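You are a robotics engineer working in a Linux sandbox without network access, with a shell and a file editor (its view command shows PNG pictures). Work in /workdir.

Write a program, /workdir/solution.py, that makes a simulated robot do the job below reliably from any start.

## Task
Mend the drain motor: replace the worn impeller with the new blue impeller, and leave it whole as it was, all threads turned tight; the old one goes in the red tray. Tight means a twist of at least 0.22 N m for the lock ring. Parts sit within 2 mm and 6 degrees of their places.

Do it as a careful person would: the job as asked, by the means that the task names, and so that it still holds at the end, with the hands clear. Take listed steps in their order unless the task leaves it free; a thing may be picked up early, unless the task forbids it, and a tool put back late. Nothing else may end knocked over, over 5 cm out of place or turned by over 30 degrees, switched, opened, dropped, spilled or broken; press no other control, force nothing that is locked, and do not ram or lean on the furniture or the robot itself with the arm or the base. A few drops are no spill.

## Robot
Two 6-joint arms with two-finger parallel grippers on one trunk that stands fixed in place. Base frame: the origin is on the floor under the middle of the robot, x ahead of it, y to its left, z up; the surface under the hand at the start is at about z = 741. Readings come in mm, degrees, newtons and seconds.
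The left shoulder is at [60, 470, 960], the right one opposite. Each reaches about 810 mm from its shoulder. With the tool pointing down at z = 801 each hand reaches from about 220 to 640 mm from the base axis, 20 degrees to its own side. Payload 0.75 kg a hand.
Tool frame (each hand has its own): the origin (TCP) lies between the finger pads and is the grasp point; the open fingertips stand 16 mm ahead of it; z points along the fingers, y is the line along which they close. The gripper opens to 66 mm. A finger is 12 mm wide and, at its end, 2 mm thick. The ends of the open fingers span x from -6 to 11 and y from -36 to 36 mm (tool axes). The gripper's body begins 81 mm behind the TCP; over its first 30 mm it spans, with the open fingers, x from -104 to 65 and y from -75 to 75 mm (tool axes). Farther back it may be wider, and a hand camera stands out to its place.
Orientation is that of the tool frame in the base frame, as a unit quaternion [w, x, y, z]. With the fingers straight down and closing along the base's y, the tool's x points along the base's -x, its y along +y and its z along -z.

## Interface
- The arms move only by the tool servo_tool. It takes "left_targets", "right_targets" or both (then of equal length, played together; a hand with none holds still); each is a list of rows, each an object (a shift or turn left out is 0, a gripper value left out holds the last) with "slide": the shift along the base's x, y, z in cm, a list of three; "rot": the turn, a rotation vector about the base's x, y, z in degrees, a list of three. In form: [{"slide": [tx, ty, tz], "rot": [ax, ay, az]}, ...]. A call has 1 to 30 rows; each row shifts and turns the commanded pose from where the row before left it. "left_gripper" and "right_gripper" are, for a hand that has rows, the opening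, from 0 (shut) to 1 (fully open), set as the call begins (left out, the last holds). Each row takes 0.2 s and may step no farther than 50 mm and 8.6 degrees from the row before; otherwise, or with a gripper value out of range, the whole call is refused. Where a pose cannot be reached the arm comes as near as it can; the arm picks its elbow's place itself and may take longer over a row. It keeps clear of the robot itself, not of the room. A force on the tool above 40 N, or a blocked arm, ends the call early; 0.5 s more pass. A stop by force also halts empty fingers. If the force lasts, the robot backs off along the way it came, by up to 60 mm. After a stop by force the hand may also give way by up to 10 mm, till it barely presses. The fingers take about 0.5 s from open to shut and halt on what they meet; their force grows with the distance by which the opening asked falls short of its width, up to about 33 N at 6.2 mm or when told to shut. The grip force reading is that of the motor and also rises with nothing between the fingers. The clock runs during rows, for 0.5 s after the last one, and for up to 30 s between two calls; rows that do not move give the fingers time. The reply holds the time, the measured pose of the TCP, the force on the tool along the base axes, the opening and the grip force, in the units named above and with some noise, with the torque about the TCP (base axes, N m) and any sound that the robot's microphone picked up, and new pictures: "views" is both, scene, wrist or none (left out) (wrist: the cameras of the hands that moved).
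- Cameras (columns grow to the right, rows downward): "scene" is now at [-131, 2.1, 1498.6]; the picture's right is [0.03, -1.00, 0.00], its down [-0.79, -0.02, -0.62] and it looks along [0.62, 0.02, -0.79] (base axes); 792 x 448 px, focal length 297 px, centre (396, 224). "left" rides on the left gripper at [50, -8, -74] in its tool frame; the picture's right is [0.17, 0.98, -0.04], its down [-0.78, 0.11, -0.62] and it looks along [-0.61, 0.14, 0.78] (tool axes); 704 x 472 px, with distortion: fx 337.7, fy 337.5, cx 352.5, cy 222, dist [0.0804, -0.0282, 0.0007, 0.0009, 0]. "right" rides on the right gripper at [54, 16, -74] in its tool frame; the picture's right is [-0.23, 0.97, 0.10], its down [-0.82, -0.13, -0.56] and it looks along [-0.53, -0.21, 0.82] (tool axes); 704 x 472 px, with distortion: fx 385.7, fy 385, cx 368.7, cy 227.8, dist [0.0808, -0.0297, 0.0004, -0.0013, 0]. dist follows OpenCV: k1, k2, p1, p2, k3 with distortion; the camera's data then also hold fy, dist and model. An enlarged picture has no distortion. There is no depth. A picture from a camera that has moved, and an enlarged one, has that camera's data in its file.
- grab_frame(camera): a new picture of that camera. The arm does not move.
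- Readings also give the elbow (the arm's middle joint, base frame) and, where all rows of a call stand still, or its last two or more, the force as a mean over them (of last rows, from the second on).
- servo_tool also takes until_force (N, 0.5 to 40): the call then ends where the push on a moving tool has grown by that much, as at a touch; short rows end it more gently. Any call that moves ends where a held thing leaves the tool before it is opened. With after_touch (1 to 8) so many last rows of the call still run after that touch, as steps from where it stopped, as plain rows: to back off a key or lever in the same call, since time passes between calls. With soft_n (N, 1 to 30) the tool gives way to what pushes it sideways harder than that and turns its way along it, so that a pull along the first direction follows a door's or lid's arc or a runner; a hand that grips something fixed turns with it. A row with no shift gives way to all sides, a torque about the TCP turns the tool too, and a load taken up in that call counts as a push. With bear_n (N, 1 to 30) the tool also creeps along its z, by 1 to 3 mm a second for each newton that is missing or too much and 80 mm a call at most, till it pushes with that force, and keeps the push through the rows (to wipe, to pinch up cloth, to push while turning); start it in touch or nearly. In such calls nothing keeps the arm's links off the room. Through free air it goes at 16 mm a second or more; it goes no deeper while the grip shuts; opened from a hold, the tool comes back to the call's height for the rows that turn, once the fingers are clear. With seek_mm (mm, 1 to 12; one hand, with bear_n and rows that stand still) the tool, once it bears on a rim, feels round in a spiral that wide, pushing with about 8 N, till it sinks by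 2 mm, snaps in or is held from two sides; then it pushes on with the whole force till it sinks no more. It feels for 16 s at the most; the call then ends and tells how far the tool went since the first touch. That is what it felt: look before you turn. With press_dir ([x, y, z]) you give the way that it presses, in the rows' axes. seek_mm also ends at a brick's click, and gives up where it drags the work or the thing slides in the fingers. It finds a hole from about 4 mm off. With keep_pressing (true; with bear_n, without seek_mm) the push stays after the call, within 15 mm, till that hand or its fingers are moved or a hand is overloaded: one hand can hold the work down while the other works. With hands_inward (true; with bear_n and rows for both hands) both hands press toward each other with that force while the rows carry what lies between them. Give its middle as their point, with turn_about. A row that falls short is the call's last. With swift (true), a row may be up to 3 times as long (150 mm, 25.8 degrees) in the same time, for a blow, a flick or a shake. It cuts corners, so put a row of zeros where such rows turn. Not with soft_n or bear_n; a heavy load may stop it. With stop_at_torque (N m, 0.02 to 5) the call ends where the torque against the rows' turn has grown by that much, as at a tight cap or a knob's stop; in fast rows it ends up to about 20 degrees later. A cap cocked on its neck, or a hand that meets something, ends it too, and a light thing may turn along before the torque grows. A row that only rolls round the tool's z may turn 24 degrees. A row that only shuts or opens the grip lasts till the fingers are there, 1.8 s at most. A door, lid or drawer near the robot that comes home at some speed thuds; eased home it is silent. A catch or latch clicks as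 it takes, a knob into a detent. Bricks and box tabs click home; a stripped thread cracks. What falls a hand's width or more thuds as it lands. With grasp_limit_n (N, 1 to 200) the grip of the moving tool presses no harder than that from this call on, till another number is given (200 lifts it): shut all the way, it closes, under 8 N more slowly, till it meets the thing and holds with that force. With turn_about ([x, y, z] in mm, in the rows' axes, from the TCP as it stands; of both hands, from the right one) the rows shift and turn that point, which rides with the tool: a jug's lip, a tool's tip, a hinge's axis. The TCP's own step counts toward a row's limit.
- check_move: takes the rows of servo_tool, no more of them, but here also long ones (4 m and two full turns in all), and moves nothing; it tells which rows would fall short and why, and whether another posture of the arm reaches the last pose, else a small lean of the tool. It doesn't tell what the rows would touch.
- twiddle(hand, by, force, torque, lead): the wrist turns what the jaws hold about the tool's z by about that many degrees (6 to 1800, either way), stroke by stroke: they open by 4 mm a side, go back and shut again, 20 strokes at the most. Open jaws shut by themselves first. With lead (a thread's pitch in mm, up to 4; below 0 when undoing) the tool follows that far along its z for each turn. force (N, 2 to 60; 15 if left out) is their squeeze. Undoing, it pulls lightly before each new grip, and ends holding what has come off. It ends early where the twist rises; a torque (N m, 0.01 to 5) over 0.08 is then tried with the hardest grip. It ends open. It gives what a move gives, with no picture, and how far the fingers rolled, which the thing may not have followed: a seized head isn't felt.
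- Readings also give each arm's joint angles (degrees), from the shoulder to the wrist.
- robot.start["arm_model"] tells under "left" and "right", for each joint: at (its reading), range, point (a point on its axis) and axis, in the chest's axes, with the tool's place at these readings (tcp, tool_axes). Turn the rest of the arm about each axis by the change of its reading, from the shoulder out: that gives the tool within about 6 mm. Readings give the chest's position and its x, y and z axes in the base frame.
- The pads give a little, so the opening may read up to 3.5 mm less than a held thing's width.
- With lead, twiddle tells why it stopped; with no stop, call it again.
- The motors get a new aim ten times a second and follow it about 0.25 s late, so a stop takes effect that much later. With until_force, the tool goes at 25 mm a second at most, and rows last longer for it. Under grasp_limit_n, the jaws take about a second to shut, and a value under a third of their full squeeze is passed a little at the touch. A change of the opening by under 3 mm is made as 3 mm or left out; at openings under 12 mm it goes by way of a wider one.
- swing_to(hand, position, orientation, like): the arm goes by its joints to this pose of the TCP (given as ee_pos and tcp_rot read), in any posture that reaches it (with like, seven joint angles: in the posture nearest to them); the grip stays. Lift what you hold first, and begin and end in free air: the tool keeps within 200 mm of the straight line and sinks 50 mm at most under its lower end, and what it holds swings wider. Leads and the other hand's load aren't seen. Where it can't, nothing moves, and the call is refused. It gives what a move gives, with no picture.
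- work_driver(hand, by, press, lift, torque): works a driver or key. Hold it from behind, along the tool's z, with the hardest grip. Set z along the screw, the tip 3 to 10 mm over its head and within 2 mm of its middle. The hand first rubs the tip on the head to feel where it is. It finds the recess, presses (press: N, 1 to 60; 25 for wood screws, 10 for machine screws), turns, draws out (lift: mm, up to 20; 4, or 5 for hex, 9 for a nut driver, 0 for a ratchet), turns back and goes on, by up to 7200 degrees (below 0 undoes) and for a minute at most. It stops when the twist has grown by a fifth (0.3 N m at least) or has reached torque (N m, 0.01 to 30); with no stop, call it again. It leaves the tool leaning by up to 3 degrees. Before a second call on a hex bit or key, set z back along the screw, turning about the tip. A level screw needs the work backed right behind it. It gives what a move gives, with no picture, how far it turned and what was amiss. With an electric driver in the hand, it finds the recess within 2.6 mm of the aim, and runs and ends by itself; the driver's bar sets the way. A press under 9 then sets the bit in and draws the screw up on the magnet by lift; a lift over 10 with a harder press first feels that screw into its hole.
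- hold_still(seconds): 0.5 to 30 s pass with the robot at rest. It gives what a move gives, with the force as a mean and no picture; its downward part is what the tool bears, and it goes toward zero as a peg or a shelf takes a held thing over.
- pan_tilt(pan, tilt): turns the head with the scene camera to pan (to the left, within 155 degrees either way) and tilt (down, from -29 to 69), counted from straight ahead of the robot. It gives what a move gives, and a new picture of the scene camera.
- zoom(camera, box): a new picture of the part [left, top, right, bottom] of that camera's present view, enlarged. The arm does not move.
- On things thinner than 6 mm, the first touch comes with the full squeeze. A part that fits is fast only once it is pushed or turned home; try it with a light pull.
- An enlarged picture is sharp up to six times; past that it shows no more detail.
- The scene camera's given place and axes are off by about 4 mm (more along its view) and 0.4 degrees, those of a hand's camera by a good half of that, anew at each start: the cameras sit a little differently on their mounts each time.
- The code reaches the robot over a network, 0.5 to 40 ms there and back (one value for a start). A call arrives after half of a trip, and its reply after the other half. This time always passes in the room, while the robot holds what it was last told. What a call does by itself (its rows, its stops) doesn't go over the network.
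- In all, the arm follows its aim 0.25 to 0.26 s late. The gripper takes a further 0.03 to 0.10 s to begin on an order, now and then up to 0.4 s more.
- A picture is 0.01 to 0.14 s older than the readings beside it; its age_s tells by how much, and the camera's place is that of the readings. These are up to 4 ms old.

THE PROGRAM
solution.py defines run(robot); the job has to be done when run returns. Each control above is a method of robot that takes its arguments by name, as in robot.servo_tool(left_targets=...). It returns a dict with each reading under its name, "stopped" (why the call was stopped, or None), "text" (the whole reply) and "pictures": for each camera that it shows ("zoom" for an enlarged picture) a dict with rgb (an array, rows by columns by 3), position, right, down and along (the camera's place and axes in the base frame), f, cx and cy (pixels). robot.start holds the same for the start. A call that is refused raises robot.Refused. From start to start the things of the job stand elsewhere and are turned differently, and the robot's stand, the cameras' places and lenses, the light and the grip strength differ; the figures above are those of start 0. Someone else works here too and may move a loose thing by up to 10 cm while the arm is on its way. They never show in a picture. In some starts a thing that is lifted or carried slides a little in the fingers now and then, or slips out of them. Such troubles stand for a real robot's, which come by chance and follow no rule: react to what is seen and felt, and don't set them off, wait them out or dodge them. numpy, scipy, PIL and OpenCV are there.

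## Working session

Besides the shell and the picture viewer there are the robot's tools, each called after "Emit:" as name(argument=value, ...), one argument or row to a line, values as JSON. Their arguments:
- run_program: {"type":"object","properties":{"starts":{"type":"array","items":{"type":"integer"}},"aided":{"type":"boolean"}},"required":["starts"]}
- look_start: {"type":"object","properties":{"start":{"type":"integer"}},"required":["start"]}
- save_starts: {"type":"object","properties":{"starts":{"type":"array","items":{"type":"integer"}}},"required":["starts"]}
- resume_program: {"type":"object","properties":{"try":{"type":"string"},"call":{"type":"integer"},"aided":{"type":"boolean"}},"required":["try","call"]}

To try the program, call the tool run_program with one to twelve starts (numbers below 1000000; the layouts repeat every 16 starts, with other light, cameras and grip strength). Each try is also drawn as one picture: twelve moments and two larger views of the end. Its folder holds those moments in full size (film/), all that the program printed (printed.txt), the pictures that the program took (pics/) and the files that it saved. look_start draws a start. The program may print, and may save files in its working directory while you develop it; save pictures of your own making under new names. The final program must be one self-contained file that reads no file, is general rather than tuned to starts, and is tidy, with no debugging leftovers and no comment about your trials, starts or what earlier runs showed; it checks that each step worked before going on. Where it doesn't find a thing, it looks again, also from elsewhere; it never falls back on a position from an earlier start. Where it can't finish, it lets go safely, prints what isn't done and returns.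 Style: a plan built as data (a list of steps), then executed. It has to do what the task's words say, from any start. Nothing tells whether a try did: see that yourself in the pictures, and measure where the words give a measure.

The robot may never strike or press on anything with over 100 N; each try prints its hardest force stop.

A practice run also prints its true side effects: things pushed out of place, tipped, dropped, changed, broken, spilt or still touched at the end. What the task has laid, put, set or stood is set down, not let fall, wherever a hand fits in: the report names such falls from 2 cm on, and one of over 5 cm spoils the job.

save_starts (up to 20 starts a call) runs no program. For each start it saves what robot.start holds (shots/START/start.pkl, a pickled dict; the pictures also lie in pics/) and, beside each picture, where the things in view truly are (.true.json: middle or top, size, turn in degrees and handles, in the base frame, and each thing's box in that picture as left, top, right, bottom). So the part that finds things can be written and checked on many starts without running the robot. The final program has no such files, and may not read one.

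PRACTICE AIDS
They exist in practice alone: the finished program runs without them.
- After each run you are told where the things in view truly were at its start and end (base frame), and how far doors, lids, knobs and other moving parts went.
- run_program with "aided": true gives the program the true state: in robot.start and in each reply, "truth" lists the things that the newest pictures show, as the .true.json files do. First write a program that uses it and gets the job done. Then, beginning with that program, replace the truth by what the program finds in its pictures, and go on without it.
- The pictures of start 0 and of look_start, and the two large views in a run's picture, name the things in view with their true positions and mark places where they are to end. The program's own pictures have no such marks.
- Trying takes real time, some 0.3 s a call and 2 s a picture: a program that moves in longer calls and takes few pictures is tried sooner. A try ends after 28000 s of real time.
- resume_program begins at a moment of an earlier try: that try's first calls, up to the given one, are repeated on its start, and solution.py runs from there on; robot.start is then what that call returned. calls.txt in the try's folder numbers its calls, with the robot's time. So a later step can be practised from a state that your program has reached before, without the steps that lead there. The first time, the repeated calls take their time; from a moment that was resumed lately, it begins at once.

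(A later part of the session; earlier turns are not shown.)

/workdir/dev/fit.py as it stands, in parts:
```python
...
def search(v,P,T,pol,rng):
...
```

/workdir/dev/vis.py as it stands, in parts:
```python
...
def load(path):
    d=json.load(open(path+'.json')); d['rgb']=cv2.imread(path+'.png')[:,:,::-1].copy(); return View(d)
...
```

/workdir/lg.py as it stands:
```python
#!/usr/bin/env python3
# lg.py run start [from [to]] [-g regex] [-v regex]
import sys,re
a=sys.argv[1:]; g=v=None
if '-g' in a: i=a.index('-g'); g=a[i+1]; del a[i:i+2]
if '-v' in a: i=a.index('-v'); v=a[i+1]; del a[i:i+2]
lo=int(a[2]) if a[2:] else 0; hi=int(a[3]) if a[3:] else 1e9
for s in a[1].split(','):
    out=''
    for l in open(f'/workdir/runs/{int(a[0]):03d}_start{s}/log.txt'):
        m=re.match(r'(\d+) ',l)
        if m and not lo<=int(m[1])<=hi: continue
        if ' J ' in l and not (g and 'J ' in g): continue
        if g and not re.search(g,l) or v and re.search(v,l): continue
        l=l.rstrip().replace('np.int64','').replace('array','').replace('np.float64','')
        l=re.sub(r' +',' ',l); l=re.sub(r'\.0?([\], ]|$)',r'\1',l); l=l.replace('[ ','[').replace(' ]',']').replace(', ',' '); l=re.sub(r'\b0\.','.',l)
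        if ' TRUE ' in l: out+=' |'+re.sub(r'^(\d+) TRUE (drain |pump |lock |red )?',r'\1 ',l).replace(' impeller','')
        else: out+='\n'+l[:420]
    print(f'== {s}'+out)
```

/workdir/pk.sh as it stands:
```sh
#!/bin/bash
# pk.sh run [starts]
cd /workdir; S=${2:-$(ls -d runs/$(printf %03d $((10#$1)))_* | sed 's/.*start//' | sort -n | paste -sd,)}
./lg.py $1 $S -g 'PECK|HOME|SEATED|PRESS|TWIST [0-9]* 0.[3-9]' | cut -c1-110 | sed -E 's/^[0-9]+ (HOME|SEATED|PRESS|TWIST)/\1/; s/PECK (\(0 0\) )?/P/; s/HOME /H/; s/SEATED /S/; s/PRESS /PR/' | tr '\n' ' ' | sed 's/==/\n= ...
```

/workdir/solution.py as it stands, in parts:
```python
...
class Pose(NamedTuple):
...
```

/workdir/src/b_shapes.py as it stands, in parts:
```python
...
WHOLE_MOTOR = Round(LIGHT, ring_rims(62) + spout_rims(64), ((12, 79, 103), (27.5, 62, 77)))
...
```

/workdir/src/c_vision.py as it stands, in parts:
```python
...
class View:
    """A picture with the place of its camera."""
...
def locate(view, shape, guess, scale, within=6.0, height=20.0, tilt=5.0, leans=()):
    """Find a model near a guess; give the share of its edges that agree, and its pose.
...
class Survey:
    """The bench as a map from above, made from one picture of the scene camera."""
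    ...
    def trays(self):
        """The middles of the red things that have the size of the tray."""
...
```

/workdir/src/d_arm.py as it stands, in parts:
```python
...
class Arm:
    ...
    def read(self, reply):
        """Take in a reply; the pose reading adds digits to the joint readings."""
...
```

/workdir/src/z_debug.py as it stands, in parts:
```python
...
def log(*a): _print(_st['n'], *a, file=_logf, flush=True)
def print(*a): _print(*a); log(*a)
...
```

Emit:
run_program(
  starts=[4,11,12,13,14,15,16,18],
  aided=true,
)

```text
start 4: the program ran to its end; ended at 973 s after 602 calls; force stops 0; side effects: none; picture: runs/037_start4/film.png
truly, at the start (base frame, mm): drain motor middle [397.0, 197.0, 799.0], turned -76.0 degrees; blue impeller middle [576.0, -1.0, 781.0], turned 150.0 degrees; pump cover middle [397.0, 197.0, 845.0], turned -76.0 degrees; lock ring middle [397.0, 197.0, 831.0], turned -76.0 degrees; worn impeller middle [397.0, 197.0, 830.0], turned -76.0 degrees; scrap top [433.0, -13.0, 769.0], turned -174.0 degrees; red tray middle [433.0, -13.0, 776.0], turned -174.0 degrees; drain motor parts board middle [444.0, 189.0, 765.0], turned -86.0 degrees; drain motor leaflet middle [742.0, 106.0, 887.0], turned -95.0 degrees
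truly, at the end (base frame, mm): drain motor middle [395.0, 198.0, 799.0], turned -77.0 degrees; blue impeller middle [395.0, 198.0, 830.0], turned 153.0 degrees; pump cover middle [395.0, 198.0, 845.0], turned -80.0 degrees; lock ring middle [395.0, 198.0, 831.0], turned -83.0 degrees; worn impeller middle [425.0, -24.0, 785.0], turned -87.0 degrees; scrap top [433.0, -13.0, 769.0], turned -174.0 degrees; drain motor parts board middle [444.0, 190.0, 765.0], turned -86.0 degrees
The drain motor is mended.

start 11: the program ran to its end; ended at 1053 s after 620 calls; force stops 0; side effects: none; picture: runs/037_start11/film.png
truly, at the start (base frame, mm): drain motor middle [352.0, 206.0, 801.0], turned -127.0 degrees; blue impeller middle [500.0, -27.0, 782.0], turned -162.0 degrees; pump cover middle [352.0, 206.0, 850.0], turned -127.0 degrees; lock ring middle [352.0, 206.0, 835.0], turned -127.0 degrees; scrap top [369.0, -29.0, 769.0], turned 126.0 degrees; red tray middle [369.0, -29.0, 776.0], turned 126.0 degrees; drain motor parts board middle [393.0, 175.0, 764.0], turned -82.0 degrees; drain motor leaflet middle [699.0, 91.0, 887.0], turned -80.0 degrees
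truly, at the end (base frame, mm): drain motor middle [352.0, 209.0, 801.0], turned -128.0 degrees; blue impeller middle [352.0, 209.0, 834.0], turned -125.0 degrees; pump cover middle [352.0, 209.0, 850.0], turned -127.0 degrees; lock ring middle [352.0, 209.0, 835.0], turned -131.0 degrees; worn impeller middle [364.0, -26.0, 786.0], turned -143.0 degrees; scrap top [369.0, -30.0, 769.0], turned 126.0 degrees; drain motor parts board middle [393.0, 175.0, 764.0], turned -82.0 degrees
The drain motor is mended.

start 12: the program ran to its end; ended at 1080 s after 631 calls; force stops 0; side effects: none; picture: runs/037_start12/film.png
truly, at the start (base frame, mm): drain motor middle [425.0, 3.0, 783.0], turned -89.0 degrees; blue impeller middle [471.0, -171.0, 765.0], turned 171.0 degrees; pump cover middle [425.0, 3.0, 830.0], turned -89.0 degrees; lock ring middle [425.0, 3.0, 816.0], turned -89.0 degrees; scrap top [370.0, -128.0, 753.0], turned -32.0 degrees; drain motor parts board middle [384.0, 4.0, 748.0], turned -92.0 degrees; red tray middle [370.0, -128.0, 760.0], turned -32.0 degrees
truly, at the end (base frame, mm): drain motor middle [422.0, 6.0, 783.0], turned -88.0 degrees; blue impeller middle [422.0, 5.0, 815.0], turned -163.0 degrees; pump cover middle [422.0, 5.0, 830.0], turned -91.0 degrees; lock ring middle [422.0, 6.0, 816.0], turned 81.0 degrees; worn impeller middle [368.0, -126.0, 769.0], turned -98.0 degrees; scrap top [370.0, -127.0, 753.0], turned -32.0 degrees; red tray middle [370.0, -127.0, 760.0], turned -32.0 degrees
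The drain motor is mended.

start 13: the program ran to its end; ended at 1082 s after 628 calls; force stops 0; side effects: none; picture: runs/037_start13/film.png
truly, at the start (base frame, mm): drain motor middle [410.0, 37.0, 798.0], turned -118.0 degrees; blue impeller middle [474.0, -167.0, 779.0], turned 167.0 degrees; pump cover middle [410.0, 37.0, 846.0], turned -118.0 degrees; lock ring middle [410.0, 37.0, 832.0], turned -118.0 degrees; scrap top [323.0, -224.0, 766.0], turned 91.0 degrees; red tray middle [323.0, -224.0, 773.0], turned 91.0 degrees; drain motor parts board middle [400.0, -14.0, 762.0], turned -99.0 degrees; drain motor leaflet middle [675.0, -143.0, 884.0], turned -99.0 degrees
truly, at the end (base frame, mm): drain motor middle [406.0, 40.0, 798.0], turned -120.0 degrees; blue impeller middle [406.0, 40.0, 830.0], turned -161.0 degrees; pump cover middle [406.0, 40.0, 846.0], turned -120.0 degrees; lock ring middle [406.0, 40.0, 832.0], turned -38.0 degrees; worn impeller middle [335.0, -228.0, 783.0], turned -135.0 degrees; scrap top [323.0, -224.0, 766.0], turned 91.0 degrees; red tray middle [323.0, -224.0, 773.0], turned 91.0 degrees
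Trouble in 'push the blue impeller onto the shaft': the right arm stopped in row 6 (right hand): the held thing left the tool; the commanded pose is now the measured one
The drain motor is mended.

start 14: the program ran to its end; ended at 905 s after 553 calls; force stops 0; side effects: none; picture: runs/037_start14/film.png
truly, at the start (base frame, mm): drain motor middle [421.0, 207.0, 798.0], turned -105.0 degrees; blue impeller middle [477.0, 131.0, 780.0], turned 140.0 degrees; pump cover middle [421.0, 207.0, 844.0], turned -105.0 degrees; lock ring middle [421.0, 207.0, 830.0], turned -105.0 degrees; scrap top [381.0, 76.0, 768.0], turned 93.0 degrees; red tray middle [381.0, 76.0, 775.0], turned 93.0 degrees; drain motor leaflet middle [613.0, 356.0, 887.0], turned -71.0 degrees; drain motor parts board middle [360.0, 242.0, 764.0], turned -75.0 degrees
truly, at the end (base frame, mm): drain motor middle [421.0, 207.0, 798.0], turned -107.0 degrees; blue impeller middle [422.0, 207.0, 829.0], turned 138.0 degrees; pump cover middle [421.0, 207.0, 844.0], turned -110.0 degrees; lock ring middle [421.0, 207.0, 830.0], turned -120.0 degrees; worn impeller middle [381.0, 81.0, 784.0], turned -118.0 degrees; scrap top [381.0, 76.0, 768.0], turned 93.0 degrees; drain motor parts board middle [360.0, 242.0, 764.0], turned -75.0 degrees; drain motor leaflet middle [613.0, 356.0, 887.0], turned -71.0 degrees; red tray middle [381.0, 76.0, 775.0], turned 93.0 degrees
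The drain motor is mended.

start 15: the program ran to its end; ended at 1056 s after 634 calls; force stops 0; side effects: none; picture: runs/037_start15/film.png
truly, at the start (base frame, mm): drain motor middle [453.0, 111.0, 785.0], turned -118.0 degrees; blue impeller middle [617.0, 104.0, 767.0], turned 61.0 degrees; pump cover middle [453.0, 111.0, 833.0], turned -118.0 degrees; lock ring middle [453.0, 111.0, 819.0], turned -118.0 degrees; scrap top [477.0, -61.0, 754.0], turned 8.0 degrees; red tray middle [477.0, -61.0, 761.0], turned 8.0 degrees; drain motor parts board middle [475.0, 135.0, 749.0], turned -81.0 degrees
truly, at the end (base frame, mm): drain motor middle [447.0, 116.0, 785.0], turned -116.0 degrees; blue impeller middle [447.0, 116.0, 818.0], turned 53.0 degrees; pump cover middle [447.0, 115.0, 833.0], turned -117.0 degrees; lock ring middle [447.0, 116.0, 819.0], turned -96.0 degrees; worn impeller middle [471.0, -63.0, 771.0], turned -126.0 degrees; scrap top [476.0, -60.0, 754.0], turned 8.0 degrees; drain motor parts board middle [475.0, 135.0, 749.0], turned -81.0 degrees
The drain motor is mended.

start 16: the program ran to its end; ended at 943 s after 553 calls; force stops 0; side effects: none; picture: runs/037_start16/film.png
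truly, at the start (base frame, mm): drain motor middle [390.0, 101.0, 786.0], turned -80.0 degrees; blue impeller middle [516.0, -56.0, 768.0], turned -17.0 degrees; pump cover middle [390.0, 101.0, 833.0], turned -80.0 degrees; lock ring middle [390.0, 101.0, 819.0], turned -80.0 degrees; worn impeller middle [390.0, 101.0, 818.0], turned -80.0 degrees; scrap top [388.0, -94.0, 755.0], turned -19.0 degrees; red tray middle [388.0, -94.0, 762.0], turned -19.0 degrees; drain motor parts board middle [381.0, 61.0, 751.0], turned -93.0 degrees; drain motor leaflet middle [705.0, 67.0, 873.0], turned -92.0 degrees
truly, at the end (base frame, mm): drain motor middle [388.0, 104.0, 786.0], turned -81.0 degrees; blue impeller middle [388.0, 103.0, 818.0], turned 17.0 degrees; pump cover middle [389.0, 103.0, 833.0], turned -81.0 degrees; lock ring middle [388.0, 104.0, 819.0], turned -143.0 degrees; worn impeller middle [392.0, -76.0, 772.0], turned -92.0 degrees; scrap top [388.0, -93.0, 755.0], turned -19.0 degrees; red tray middle [388.0, -93.0, 762.0], turned -19.0 degrees
The drain motor is mended.

start 18: the program ran to its end; ended at 947 s after 577 calls; force stops 0; side effects: none; picture: runs/037_start18/film.png
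truly, at the start (base frame, mm): drain motor middle [365.0, 91.0, 785.0], turned -54.0 degrees; blue impeller middle [516.0, 51.0, 767.0], turned 129.0 degrees; pump cover middle [365.0, 91.0, 832.0], turned -54.0 degrees; lock ring middle [365.0, 91.0, 818.0], turned -54.0 degrees; worn impeller middle [365.0, 91.0, 817.0], turned -54.0 degrees; scrap top [405.0, -123.0, 754.0], turned 114.0 degrees; red tray middle [405.0, -123.0, 761.0], turned 114.0 degrees; drain motor parts board middle [389.0, 92.0, 750.0], turned -83.0 degrees; drain motor leaflet middle [708.0, 47.0, 873.0], turned -84.0 degrees
truly, at the end (base frame, mm): drain motor middle [362.0, 91.0, 785.0], turned -52.0 degrees; blue impeller middle [362.0, 90.0, 817.0], turned 118.0 degrees; pump cover middle [362.0, 91.0, 832.0], turned -54.0 degrees; lock ring middle [362.0, 91.0, 818.0], turned -107.0 degrees; worn impeller middle [411.0, -129.0, 771.0], turned -72.0 degrees; scrap top [405.0, -123.0, 754.0], turned 115.0 degrees; red tray middle [405.0, -123.0, 761.0], turned 115.0 degrees; drain motor parts board middle [389.0, 92.0, 750.0], turned -83.0 degrees
The drain motor is mended.
```

```bash
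cd /workdir && ./pk.sh 37
```

```text
== 4 292 P[-.3 .2 -5.8] H[.2 0 -0] PR[0 .4 -.6] 22.3 338 P[-.2 .9 -4.7] H[.6 1 .7] S[.8 .1 .6] .7 375 P[-.8 -0 -4.7] H[-.6 .2 0] TWIST 64 .52 
== 11 233 P[1.9 .4 -1.5] 243 P[1.2 .1 -6.5] H[.6 .2 -1] PR[.6 .4 -.1] 25.5 292 P[.5 .1 -4.2] H[1.8 .1 .5] S[.3 -.2 .7] .1 329 P[-.2 -.6 -5] H[0 -.4 1.6] TWIST 152 .52 
== 12 279 P[.9 .2 -6.7] H[.7 -.2 -3.1] PR[.8 .5 -.5] 20.9 328 P[.5 .1 -5.5] H[1 .2 .6] S[.6 -.7 0] .1 365 P[-1.4 .1 -6.2] H[-1 .1 .6] TWIST 250 .56 
== 13 247 P[.6 -.3 -6] H[.8 0 .7] PR[1.3 -.4 .7] 18.6 294 P[1.5 .1 .2] 305 P[.5 -.1 1.2] 319 P(-.9 0) [-.9 -.4 -4.7] H[-.1 -.2 1.8] S[-.8 .9 .5] .2 355 P[-2.7 -.3 -4.6] H[-2.2 -.2 2.3] TWIST 56 .51 
== 14 248 P[.9 .1 -4.1] H[1.3 .6 -.5] PR[.4 1 -.3] 26.6 301 P[.8 -.1 -5.4] H[1.3 -0 .6] S[.6 -.7 .1] .1 342 P[-.1 .9 -6.4] H[.2 .8 -.1] TWIST 78 .46 
== 15 245 P[.9 .2 -3.4] H[.8 .2 10.1] PR[.8 .7 .3] 19.4 301 P[-.7 .1 -5.6] H[1.2 .4 -.2] S[.3 -.3 -.3] .2 346 P[-.4 .2 -5.1] H[-.2 .1 1.5] TWIST 118 .47 
== 16 235 P[.6 .1 -4] H[.6 .2 -1] PR[.6 .2 -.6] 23.5 294 P[.4 .1 -5.3] H[.6 .2 .1] S[.9 .1 .1] .1 329 P[.3 .1 -5.3] H[.1 -0 -.5] TWIST 146 .49 
== 18 254 P[.5 .2 -4.3] H[.6 .3 -.1] PR[2.2 0 .2] 19.9 305 P[.1 -0 -5.9] H[1.7 .2 -0] S[.4 -.3 .3] .1 353 P[-1.1 -0 -6.7] H[-.8 -0 -.1] TWIST 136 .52 
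```

```bash
cd /workdir && cat > /tmp/t.py <<'E'
import json,glob,sys,re
for f in ('a_head','b_shapes','c_vision'): exec(open(f'/workdir/src/{f}.py').read())
for d in sorted(glob.glob('runs/03[27]_*')):
    L=open(d+'/log.txt').read()
    T,M=(np.array(eval(re.search(r'TRUE '+n+r' (\[.*?\])',L)[1])) for n in ('red tray','drain motor'))
    c=re.search(r'CAL \[(.*?)\] (\S+)',L); m=np.array(c[1].split(),float); s=float(c[2])
    f=sorted(glob.glob(d+'/pics/*zoom.png'))[0]
    p=json.load(open(f[:-3]+'json')); p['rgb']=cv2.imread(f)[...,::-1]; v=View(p)
    t=Survey(v,m[2]).trays()[0]; q,P=locate(v,WHOLE_MOTOR,Pose(m),s,25,0.5,0.1)
    print(d[-7:],'%.2f'%q,(t-T-m+M)[:2].round().astype(int),(t-T-P.at+M)[:2].round().astype(int),end=' | ')
E
python3 /tmp/t.py; echo; for r in 031_start2 032_start{3,5,6,8,9,10}; do grep -E 'turn_ring' runs/$r/log.txt | sed -E 's/.* T \S+ \S+ (\S+) .*/\1/' | tr '\n' ' '; grep TWIST runs/$r/log.txt | cut -d' ' -f5- | tr '\n' ';'; echo; done; for r in runs/037*; do grep TWIST $r/log.txt | cut -d' ' -f6- | tr '\n' ' '; echo -n '| '; done
```

```text
_start1 0.59 [-6  2] [3 3] | start10 0.67 [-12  12] [2 4] | _start3 0.71 [ 3 -5] [ 2 -4] | _start5 0.78 [1 7] [0 2] | _start6 0.75 [ 5 -8] [ 0 -1] | _start7 0.79 [ 1 -6] [0 1] | _start8 0.71 [0 5] [ 1 -1] | _start9 0.65 [-3 -8] [2 0] | start11 0.78 [-11   1] [0 0] | start12 0.69 [-5  1] [0 1] | start13 0.67 [ 8 -3] [ 3 -3] | start14 0.67 [2 6] [-1  0] | start15 0.68 [ 4 -9] [0 0] | start16 0.65 [2 8] [2 3] | start18 0.74 [7 0] [ 2 -3] | _start4 0.67 [ -2 -10] [-1  2] | 
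-0.11 -0.11 -0.11 -0.13 270 0.07;270 0.12;270 0.12;190 0.51;
-0.16 -0.15 -0.16 -0.14 -0.12 270 0.11;270 0.11;270 0.1;270 0.1;26 0.54;
-0.13 -0.15 -0.12 -0.17 -0.11 270 0.15;270 0.05;270 0.03;270 0.07;180 0.45;
-0.15 -0.06 -0.12 -0.09 -0.11 270 0.11;270 0.11;270 0.11;270 0.11;70 0.5;
-0.17 -0.11 -0.18 -0.15 -0.16 270 0.05;270 0.1;270 0.12;270 0.11;84 0.5;
-0.1 -0.07 -0.07 -0.05 270 0.07;270 0.04;270 0.08;186 0.5;
-0.12 -0.16 -0.06 -0.07 -0.1 270 0.11;270 0.11;270 0.08;270 0.11;102 0.52;
0.1 0.15 0.1 0.12 0.52 | 0.08 0.11 0.12 0.56 | 0.12 0.12 0.14 0.14 0.51 | 0.13 0.08 0.08 0.46 | 0.08 0.07 0.07 0.09 0.47 | 0.14 0.14 0.13 0.49 | 0.13 0.1 0.07 0.52 | 0.03 0.03 0.03 0.52 | 
```

```bash
cd /workdir && wc -l src/*.py && cat src/e_job.py
```

```text
   82 src/a_head.py
  121 src/b_shapes.py
  202 src/c_vision.py
  236 src/d_arm.py
  558 src/e_job.py
   57 src/z_debug.py
 1256 total
# ----------------------------------------------------------------- the job

PAD = np.array([2.0, 0.0, 8.0])  # the middle of the finger pads in the tool frame
TIP = np.array([4.0, 0.0, 18.2])  # and their ends
SEEN = 0.3                       # the share of a model's edges that must agree
RING_DOWN = 62.0                 # height of the lock ring when it is screwed down
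PITCH = 2.0                      # of its thread
TIGHT = 0.45                     # N m as read: the twist asked for, the wrist's friction and a margin
STROKE = 288                     # how far the wrist turns it in one grip
ATTEMPTS = 5


@dataclass(eq=False)
class Part:
    """A part of the pump, with nominal sizes."""
    name: str
    shape: Round
    tone: tuple         # how it stands out against the board
    under: Round        # the motor as it looks without this part
    radius: float
    hold: float         # height above its underside at which it is gripped
    width: float        # its width there
    clear: float        # height of its underside above the board where it clears the motor,
    entry: float        # where it starts to engage,
    seat: float         # and where it comes to rest
    peeks: tuple        # how far out and up from there to hold it, for the camera to see the motor
    fitted: bool = True
    pose: Pose = None


class Job:
    def __init__(self, robot):
        self.robot = robot
        self.arms = [Arm(robot, side) for side in ("left", "right")]
        self.arm = None     # the arm that works on the motor
        self.level, self.scale = BENCH, 1.0
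        self.first_view = self.map = self.bare = self.board = self.tray = self.motor = self.motor_home = None
        self.ring = Part("lock ring", RING, DARK, COVERED_MOTOR, radius=29.2, hold=11.5, width=56.2,
                         clear=106, entry=74.5, seat=67.5, peeks=((-72, 6), (0, -21)))
        self.cover = Part("pump cover", COVER, WHITE, OPEN_MOTOR, radius=24.3, hold=31, width=22.6,
                          clear=86, entry=70.5, seat=64, peeks=((25, 30),))
        self.worn = Part("worn impeller", WORN_IMPELLER, BROWN, BARE_MOTOR, radius=18.5, hold=26, width=12,
                         clear=72, entry=71.5, seat=52, peeks=((22, 14),))
        self.new = replace(self.worn, name="blue impeller", shape=NEW_IMPELLER, tone=BLUE, fitted=False)
        self.parts = self.ring, self.cover, self.worn, self.new

    # Moving about

    def over_motor(self, height):
        return self.motor + UP * height * self.scale

    def on_motor(self, point):
        return length((point - self.motor)[:2]) < 15

    def rise(self, arm, height):
        if arm.tool.at[2] < height - 5:
            arm.move(arm.tool.shifted(UP * (height - arm.tool.at[2])), speed=15)

    def travel(self, arm, goal, **options):
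        """Go up, across and down to a pose, with the other arm out of the way."""
        self.stand_aside(self.arms[arm is self.arms[0]])
        way = np.linspace(arm.tool.at, goal.at, 30)[:, :2]
        if length(way[-1] - way[0]) > 45:
            past_motor = length(way - self.motor[:2]).min() < 110
            top = max(goal.at[2], self.level + (150 * self.scale if past_motor else 105))
            self.rise(arm, top)
            arm.anchor()
            arm.move(goal.shifted(UP * (top - goal.at[2])))
        self.rise(arm, goal.at[2])
        arm.move(goal, speed=15, **options)

    def stand_aside(self, arm):
        aside = np.array([330, 0.94 * arm.shoulder[1], BENCH + 250])
        if length(aside - arm.tool.at) > 30:
            self.rise(arm, self.level + 150)
            arm.anchor()
            arm.move(arm.stance(aside), speed=40)

    # Looking

    def survey(self):
        """Map the bench with the scene camera."""
        for arm in self.arms:
            self.stand_aside(arm)
        for pan, tilt in ((0, 52), (12, 58), (-12, 46)):
            scene = View(self.robot.pan_tilt(pan=pan, tilt=tilt)["pictures"]["scene"])
            corners = scene.project([[x, y, self.level] for x in Survey.AREA[0] for y in Survey.AREA[1]])
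            corners = corners.clip(0, scene.clear.shape[::-1])
            box = np.r_[corners.min(0), corners.max(0)].astype(int).tolist()
            self.map = Survey(View(self.robot.zoom(camera="scene", box=box)["pictures"]["zoom"]), self.level)
            trays = self.map.trays()
            if trays:
                self.tray, self.first_view = trays[0], self.first_view or self.map.view
                self.bare, self.board = self.map.board(self.tray)
                return
        raise Failed("the red tray is not in sight")

    def see(self, view, shape, guess, name, least=SEEN, **search):
        agreement, pose = locate(view, shape, guess, self.scale, **search)
        if agreement < least:
            raise Failed(f"the {name} is not seen where it should be")
        return pose

    def see_motor(self, view, *shapes, within=14):
        """Measure where the motor stands, as the working arm sees it."""
        agreement, pose = max((locate(view, shape, Pose(self.motor), self.scale, within, height=0.5, tilt=0.1)
                               for shape in shapes), key=lambda fit: fit[0])
        if agreement < SEEN:
            raise Failed("the motor is not seen where it should be")
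        self.motor = np.r_[pose.at[:2], self.level]
        return Pose(self.motor)

    def see_held(self, arm):
        """Measure how the load sits in the fingers; give the picture with the load left out."""
        part = arm.load
        if not self.holds(arm, part):
            raise Failed(f"the {part.name} is not in the fingers")
        view = arm.look()
        part.pose = arm.tool @ arm.held
        if part is not self.worn:
            part.pose = self.see(view, part.shape, part.pose, part.name, height=3)
            arm.held = arm.tool.inverse() @ part.pose
        if part is not self.ring:
            view.block(view.outline(part.shape, part.pose, self.scale)[0])
        log('  held', arm.held.at, turn_of(align(-UP, arm.held.axis)))
        return view

    def holds(self, arm, part):
        return abs(arm.width - part.width * self.scale) < 4

    def motor_places(self):
        return self.map.spots(DARK, 45, 28, ndimage.binary_erosion(self.board, iterations=15))[:3]

    def refind_motor(self):
        """Look for the motor where it was, then wherever the map shows something like it."""
        arm, last = self.arm, self.motor
        for self.motor in [last] + self.motor_places():
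            self.travel(arm, arm.stance(self.over_motor(150)), opening=WIDE)
            with suppress(Failed):
                return self.see_motor(arm.look(), COVERED_MOTOR, OPEN_MOTOR, BARE_MOTOR, within=35)
        self.motor = last

    def places_of(self, part):
        """Where to look for a loose part: where it was, where new maps show its like, and on the motor."""
        if part.pose:
            yield part.pose.at
        known = [self.motor] + [other.pose.at for other in self.parts if other is not part and other.pose]
        for _ in range(4):
            self.survey()
            off_board = ndimage.distance_transform_edt(~self.board) * Survey.CELL
            spots = self.map.blue_spots(off_board < 45) if part is self.new else []
            spots += self.map.spots(part.tone, 12, 0.9 * part.radius, off_board < 110, self.first_view)
            spots = [spot for spot in spots if length((known - spot)[:, :2]).min() > 25]
            if not spots:
                break
            known.append(spots[0])
            yield spots[0]
        yield self.over_motor(part.entry - 5)

    def find(self, part):
        """Measure a loose part, and give the arm that is then open above it."""
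        for place in self.places_of(part):
            arm = min(self.arms, key=lambda arm: arm.tilt_to_reach(place + UP * 105) - 5 * (arm is self.arm))
            self.travel(arm, arm.stance(place + UP * 90), opening=WIDE)
            with suppress(Failed):
                part.pose = self.see(arm.look(), part.shape, Pose(place), part.name, within=35, leans=(25,))
                self.travel(arm, self.grasp_pose(arm, part).shifted(UP * 27))
                view = arm.look()
                part.pose = self.see(view, part.shape, part.pose, part.name, within=8)
                if part is not self.new or view.share(is_blue, part.pose.place(np.outer(range(5, 30), UP))) > 0.3:
                    return arm
        raise Failed(f"the {part.name} is nowhere to be seen")

    def free_spot(self, radius, cost):
        """The cheapest place on the bare board with that much room."""
        room = ndimage.distance_transform_edt(np.pad(self.bare, 1))[1:-1, 1:-1] * Survey.CELL
        for part in self.parts:
            if part.pose and not part.fitted:
                room = np.minimum(room, length((self.map.grid - part.pose.at)[..., :2]) - part.radius - 15)
        room = np.minimum(room, length(self.map.grid - self.motor) - 80)
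        places, room = self.map.grid[room > 25], room[room > 25]
        if not len(places):
            raise Failed("there is no room on the board")
        return places[np.argmin(cost(places) + 10 * np.maximum(radius - room, 0))]

    def spot_for(self, arm):
        """A place near the motor that this arm reaches, and the working arm from straight above."""
        return self.free_spot(55, lambda places: length(places - self.motor)
                              + 3 * np.abs(length((places - self.arm.shoulder)[:, :2]) - 440).clip(90)
                              + 6 * arm.tilt_to_reach(places + UP * 105))

    # Handling

    def grasp_pose(self, arm, part, roll=0.0):
        point = part.pose.place(UP * part.hold * self.scale)
        if part.shape.flats:
            roll += (heading(part.pose.axes[:, 0]) - heading(point - arm.shoulder) - roll) % 30 - 15
        tool = arm.stance(point, arm.tilt_to_reach(np.r_[point[:2], self.level + 105]), roll)
        if angle(part.pose.axis, UP) > 10:
            closing = tool.axes[:, 1]
            square = closing - part.pose.axis * (closing @ part.pose.axis)
            tool = Pose(point, align(closing, square) @ tool.axes)
        return tool @ Pose(-PAD)

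    def carry_pose(self, point):
        """The working arm's pose that holds its load upright at a point."""
        tool = self.arm.stance(point, 0)
        axes = align((tool @ self.arm.held).axis, UP) @ tool.axes
        return Pose(point - axes @ self.arm.held.at, axes)

    def close_on(self, arm, part, roll=0.0):
        goal = self.grasp_pose(arm, part, roll)
        for height, tolerance in ((20, 1.2), (0, 0.7)):
            arm.move(goal.shifted(UP * height), speed=6, opening=part.width + 16)
            arm.trim(goal.place(PAD), PAD, tolerance)
        arm.grip(0)
        if not self.holds(arm, part):
            raise Failed(f"the fingers missed the {part.name}")
        arm.load, arm.held = part, arm.tool.inverse() @ part.pose

    def let_go(self, arm):
        part, arm.load = arm.load, None
        part.pose = arm.tool @ arm.held
        arm.relax()
        arm.grip(part.width + 16)
        arm.move(arm.tool.shifted(UP * 32), speed=8)

    def pick(self, part):
        """Take a part that lies loose; give the arm that holds it."""
        arm = self.find(part)
        if self.on_motor(part.pose.at):
            return self.take_off(self.arm if part is self.ring else arm, part)
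        self.close_on(arm, part)
        arm.move(arm.tool.shifted(UP * 20), speed=5)
        self.see_held(arm)
        return arm

    def hover(self, arm, spot):
        """Hold the load a little above a spot, as nearly upright as the arm can with its wrist bent."""
        upright = np.degrees(np.arctan2(-arm.held.axis[0], -arm.held.axis[2]))
        for tilt in np.linspace(np.clip(upright, -35, 40), 0, 9):
            tool = arm.reachable(arm.stance(spot + UP * 80, tilt))
            if arm.joints_for(tool.shifted(UP * -50), arm.chain.rest)[4] > 18:
                break
        placed = tool @ arm.held
        self.travel(arm, tool.shifted(spot - placed.at + UP * (28 + arm.load.radius * length(placed.axis[:2]))))

    def set_down(self, arm):
        arm.move(arm.tool.shifted(UP * -16), speed=6)
        arm.creep(arm.tool.shifted(UP * -30), lag=3.5)
        self.let_go(arm)

    def put_aside(self, arm):
        self.hover(arm, self.spot_for(arm))
        self.set_down(arm)

    def fetch(self, part):
        """Get a part into the working arm's fingers, straight, by way of the board where need be."""
        for _ in range(4):
            arm = self.pick(part)
            if arm is self.arm and angle(arm.held.axis, -UP) < 6:
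                return
            self.put_aside(arm)
        raise Failed(f"the {part.name} does not sit straight in the fingers")

    # The lock ring

    def see_ring(self, roll=0.0):
        """Measure the ring on the motor; give how far it stands above its place."""
        arm, ring = self.arm, self.ring
        ring.pose = Pose(np.r_[self.motor[:2], ring.pose.at[2]], turn(UP * heading(ring.pose.axes[:, 0])))
        self.travel(arm, self.grasp_pose(arm, ring, roll).shifted(UP * 32), opening=WIDE)
        view = arm.look()
        self.see_motor(view, COVERED_MOTOR)
        guess = Pose(np.r_[self.motor[:2], ring.pose.at[2]], ring.pose.axes)
        ring.pose = self.see(view, FITTED_RING, guess, ring.name, least=0.25, within=2, tilt=0.5)
        log('  RING height', round((ring.pose.at[2] - self.level) / self.scale, 1))
        return (ring.pose.at[2] - self.level) / self.scale - RING_DOWN

    def grip_ring(self, roll=0.0):
        height = self.see_ring(roll)
        self.close_on(self.arm, self.ring, roll)
        return height

    def turn_ring(self, start, by, push):
        """Turn the gripped ring along its thread; the push keeps the motor from turning along."""
        pivot = Pose(start.place(PAD))
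        screw = Pose(UP * by / 360 * PITCH * self.scale, turn(UP * by))
        self.arm.move(pivot @ screw @ pivot.inverse() @ start, free=False, push=push)

    def unscrew(self):
        """Undo the ring stroke by stroke, till it follows a light pull."""
        arm = self.arm
        for stroke in range(8):
            height = self.grip_ring(-STROKE / 2)
            self.turn_ring(arm.tool, STROKE, push=12 if height < 1 or stroke == 0 else 6)
            if height < 5.8 and stroke < 4:
                self.let_go(arm)
            elif self.pull_off(arm):
                return
        raise Failed("the lock ring does not come off")

    def slide_motor(self, to):
        """Shift the whole motor by its ring, with most of its weight taken off the board."""
        arm = self.arm
        self.grip_ring()
        start, shift = arm.tool, to - self.motor
        for offset in (UP * 10, shift + UP * 10, shift):
            arm.move(start.shifted(offset), speed=4, free=False)
        self.motor = self.motor + (arm.tool.at - start.at) * [1, 1, 0]
        self.let_go(arm)

    def calibrate(self):
        """Measure the whole motor, and the working arm's errors with it, from several sides."""
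        arm, sightings, pose, self.scale = self.arm, [], Pose(self.motor), 1.0
        for height, out, roll, within in ((165, 0, 0, 40), (135, 0, 0, 12), (135, -25, 0, 8), (170, 10, 0, 8),
                                          (135, 0, 110, 10), (135, 0, -110, 10)):
            point = pose.place(UP * 95) + arm.facing(pose.at) @ [out, 0, height - 95]
            self.travel(arm, arm.stance(point, roll=roll), opening=WIDE)
            view = arm.look()
            pose = self.see(view, WHOLE_MOTOR, pose, "motor", within=within)
            sightings.append((arm.flange, arm.hand(arm.flange).inverse() @ view.camera,
                              view.camera.inverse() @ pose @ Pose(UP * 95)))
        middle, self.scale = arm.calibrate(sightings)
        self.motor = middle - UP * 95 * self.scale
        self.level = self.motor[2]
        self.ring.pose = Pose(self.over_motor(RING_DOWN), pose.axes)
        log('CAL', self.motor, round(self.scale, 4), 'lean', arm.lean, 'mount', arm.mount.at + arm.fingers, 'worst', np.abs(arm.misfit).max().round(1))

    def pull_off(self, arm):
        """Draw the load up clear of the motor, or leave it there if the motor comes along; tell which."""
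        part, rest = arm.load, arm.tool
        free, clear = (rest.shifted(UP * np.maximum(self.over_motor(height) - rest.place(arm.held.at), least))
                       for height, least in ((part.entry + 2, 6), (part.clear + 14, 16)))
        if arm.creep(free, lag=6 if part is self.ring else 22) and not arm.heavy:
            arm.move(clear, speed=5)
            if not arm.heavy:
                part.fitted = False
                return True
        arm.move(rest, speed=3, free=False)
        self.let_go(arm)
        return False

    def take_off(self, arm, part):
        """Take a part off the motor; give the arm that holds it."""
        if part is self.ring:
            self.unscrew()
        else:
            if part.fitted:
                self.travel(arm, arm.stance(self.over_motor(part.seat + part.hold + 38)), opening=WIDE)
                view, shape = arm.look(), COVERED_MOTOR if part is self.cover else OPEN_MOTOR
                motor = (self.see_motor(view, shape) if arm is self.arm else
                         self.see(view, shape, Pose(self.motor), "motor", within=20, height=8, tilt=3))
                part.pose = motor @ Pose(UP * part.seat * self.scale)
            self.close_on(arm, part)
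            if not self.pull_off(arm):
                raise Failed(f"the {part.name} does not come off")
        self.see_held(arm)
        return arm

    def engage(self, part):
        """Hold a part over the motor and lower it, again and again till it enters."""
        arm, peeks, facing = self.arm, part.peeks, self.arm.facing(self.motor)
        for offset in ((0, 0), (0, 0), (-0.9, 0), (0.9, 0), (0, 0.9), (0, -0.9), (0, 0)):
            for out, up in peeks:
                self.travel(arm, self.carry_pose(self.over_motor(part.clear) + facing @ [out, 0, up]))
                self.see_motor(self.see_held(arm), part.under)
            peeks, mouth = peeks[-1:], self.over_motor(part.entry) + facing @ [*offset, 0]
            if out:
                arm.move(self.carry_pose(self.over_motor(part.clear + 10)), speed=8)
            arm.move(self.carry_pose(mouth + UP * 5), speed=6)
            arm.trim(mouth, arm.held.at, 0.4)
            arm.creep(self.carry_pose(mouth - UP * 4), lag=4)
            log('  PECK', offset, (arm.tool.place(arm.held.at) - self.over_motor(part.entry)) @ facing)
            if (arm.tool.place(arm.held.at) - mouth)[2] < -2.8:
                return
        raise Failed(f"the {part.name} does not go on")

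    def press_impeller(self):
        """Push the impeller down with the shut fingertips; tell whether it is home."""
        arm, top = self.arm, self.over_motor(self.new.seat + 33)
        touch = arm.stance(top, 0) @ Pose(-TIP)
        arm.move(touch.shifted(UP * 26), speed=6)
        arm.grip(0)
        arm.move(touch.shifted(UP * (self.new.pose.at - self.over_motor(self.new.seat) + 6)), speed=6)
        arm.creep(touch.shifted(UP * -5), lag=16)
        log('  PRESS', (arm.tool.place(TIP) - top) @ arm.facing(top), arm.force)
        height = (arm.tool.place(TIP) - top)[2]
        arm.relax()
        arm.move(touch.shifted(UP * 18), speed=6)
        arm.grip(WIDE)
        self.see_motor(arm.look(), OPEN_MOTOR)
        return -3 < height < 1.3

    def cover_sits(self):
        self.arm.grip(WIDE)
        view, place = self.arm.look(), self.over_motor(self.cover.seat)
        self.cover.pose = self.see(view, COVER, Pose(place), self.cover.name)
        log('  SEATED', self.cover.pose.at - place, angle(self.cover.pose.axis, UP).round(1))
        return (self.cover.pose.at - place)[2] < 2 and angle(self.cover.pose.axis, UP) < 3

    def ring_sits(self):
        return self.see_ring() < 10.5

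    # The steps of the plan

    def find_motor(self):
        self.survey()
        for self.motor in self.motor_places():
            self.arm = min(self.arms, key=lambda arm: length(self.motor - arm.shoulder) - 30 * (arm.side == "left"))
            with suppress(Failed):
                return self.calibrate()
        raise Failed("the motor is nowhere to be seen")

    def draw_in(self):
        """Bring the motor nearer if the hand cannot stand upright over it."""
        beyond = length((self.motor - self.arm.shoulder)[:2]) - 550
        if beyond > 10:
            self.motor_home = self.motor if self.motor_home is None else self.motor_home
            self.slide_motor(self.motor - self.arm.facing(self.motor)[:, 0] * beyond)
            self.calibrate()
        self.survey()

    def set_aside(self, part):
        self.put_aside(self.take_off(self.arm, part) if part.fitted else self.pick(part))

    def discard(self, part):
        places = np.array([self.motor, self.tray]) + UP * 105
        arm = min(self.arms, key=lambda arm: arm.tilt_to_reach(places).max() - 12 * (arm is self.arm))
        arm = self.take_off(arm, part) if part.fitted else self.pick(part)
        around = turn(np.outer(np.arange(0, 360, 10), UP))[:, 0] * 30
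        for _ in range(3):
            self.hover(arm, self.tray + UP * 4)
            if self.see_held(arm).share(is_red, self.tray + UP * 4 + around) > 0.8:
                self.set_down(arm)
                if arm.look().share(is_red, part.pose.at + around / 3) > 0.5:
                    raise Failed(f"the {part.name} is not seen in the tray")
                return
            self.survey()
        raise Failed("the red tray is not under the hand")

    def fit(self, part, sits):
        """Put a part in its place on the motor; sits tells whether it is there."""
        arm = self.arm
        if arm.load is not part:
            self.fetch(part)
        self.engage(part)
        arm.creep(self.carry_pose(self.over_motor(part.seat - 3)), lag=8)
        log('  HOME', (arm.tool.place(arm.held.at) - self.over_motor(part.seat)) @ arm.facing(self.motor))
        self.let_go(arm)
        if not sits():
            raise Failed(f"the {part.name} does not sit in its place")
        part.fitted = True

    def tighten(self):
        """Run the ring down stroke by stroke; where it binds too high, take it off and start it anew."""
        arm = self.arm
        for _ in range(8):
            if not self.ring.fitted:
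                self.fit(self.ring, self.ring_sits)
            height = self.grip_ring(STROKE / 2)
            start, turned = arm.tool, 0
            while turned < STROKE and arm.twist < TIGHT:
                turned += 6 if arm.twist < TIGHT / 2 else 2
                self.turn_ring(start, -turned, push=5 if height > 4.5 else 12)
            twist = arm.twist
            log('  TWIST', turned, twist)
            self.let_go(arm)
            if twist >= TIGHT:
                if any(self.see_ring(roll) < 1.5 for roll in (0, 90, -90)):
                    return
                self.unscrew()
        raise Failed("the lock ring does not run down tight")

    def clear_up(self):
        if self.motor_home is not None:
            self.slide_motor(self.motor_home)
        for arm in self.arms:
            self.stand_aside(arm)

    def regroup(self):
        """Get back to empty hands and a fresh view, after a step has gone wrong."""
        for arm in self.arms:
            arm.relax()
            part = arm.load
            if part and not self.holds(arm, part):
                last = arm.tool.place(arm.held.at)
                part.pose = Pose(self.over_motor(part.seat) if self.on_motor(last) else np.r_[last[:2], self.level])
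                arm.load = None
            if not arm.load:
                arm.grip(arm.width + 25)
            elif self.on_motor(arm.tool.place(arm.held.at)):
                self.pull_off(arm)
        self.survey()
        for arm in self.arms:
            if arm.load:
                self.put_aside(arm)
        if self.ring.pose:
            self.refind_motor()

    def withdraw(self, arm):
        """Set down what a hand may still hold, and get it out of the way."""
        if arm.load:
            arm.creep(arm.tool.shifted(UP * (self.level - arm.tool.at[2])), lag=4)
            self.let_go(arm)
        self.stand_aside(arm)


class Step(NamedTuple):
    words: str
    action: Callable
    arguments: tuple = ()


def plan(job):
    return [
        Step("find the motor", job.find_motor),
        Step("have the motor within reach", job.draw_in),
        Step("unscrew the lock ring and set it aside", job.set_aside, (job.ring,)),
        Step("lift off the pump cover and set it aside", job.set_aside, (job.cover,)),
        Step("lay the worn impeller in the red tray", job.discard, (job.worn,)),
        Step("push the blue impeller onto the shaft", job.fit, (job.new, job.press_impeller)),
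        Step("put the pump cover back", job.fit, (job.cover, job.cover_sits)),
        Step("put the lock ring back", job.fit, (job.ring, job.ring_sits)),
        Step("turn the lock ring tight", job.tighten),
        Step("leave the motor in its place, with the hands clear", job.clear_up),
    ]


def succeeds(job, words, action, *arguments):
    try:
        log('STEP', words)
        action(*arguments)
    except (Failed, job.robot.Refused) as trouble:
        print(f"Trouble in '{words}': {trouble}")
        return False
    return True


def carry_out(job, step):
    """Try a step till it has worked; tell whether it has."""
    for _ in range(ATTEMPTS):
        if succeeds(job, step.words, step.action, *step.arguments):
            return True
        if not any(succeeds(job, "free the hands and look again", job.regroup) for _ in range(ATTEMPTS)):
            break
    return False


def run(robot):
    job = Job(robot)
    steps = plan(job)
    while steps and carry_out(job, steps[0]):
        steps.pop(0)
    for arm in job.arms:
        with suppress(Failed, robot.Refused):
            job.withdraw(arm)
    print("Not done: " + "; ".join(step.words for step in steps) if steps else "The drain motor is mended.")
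```

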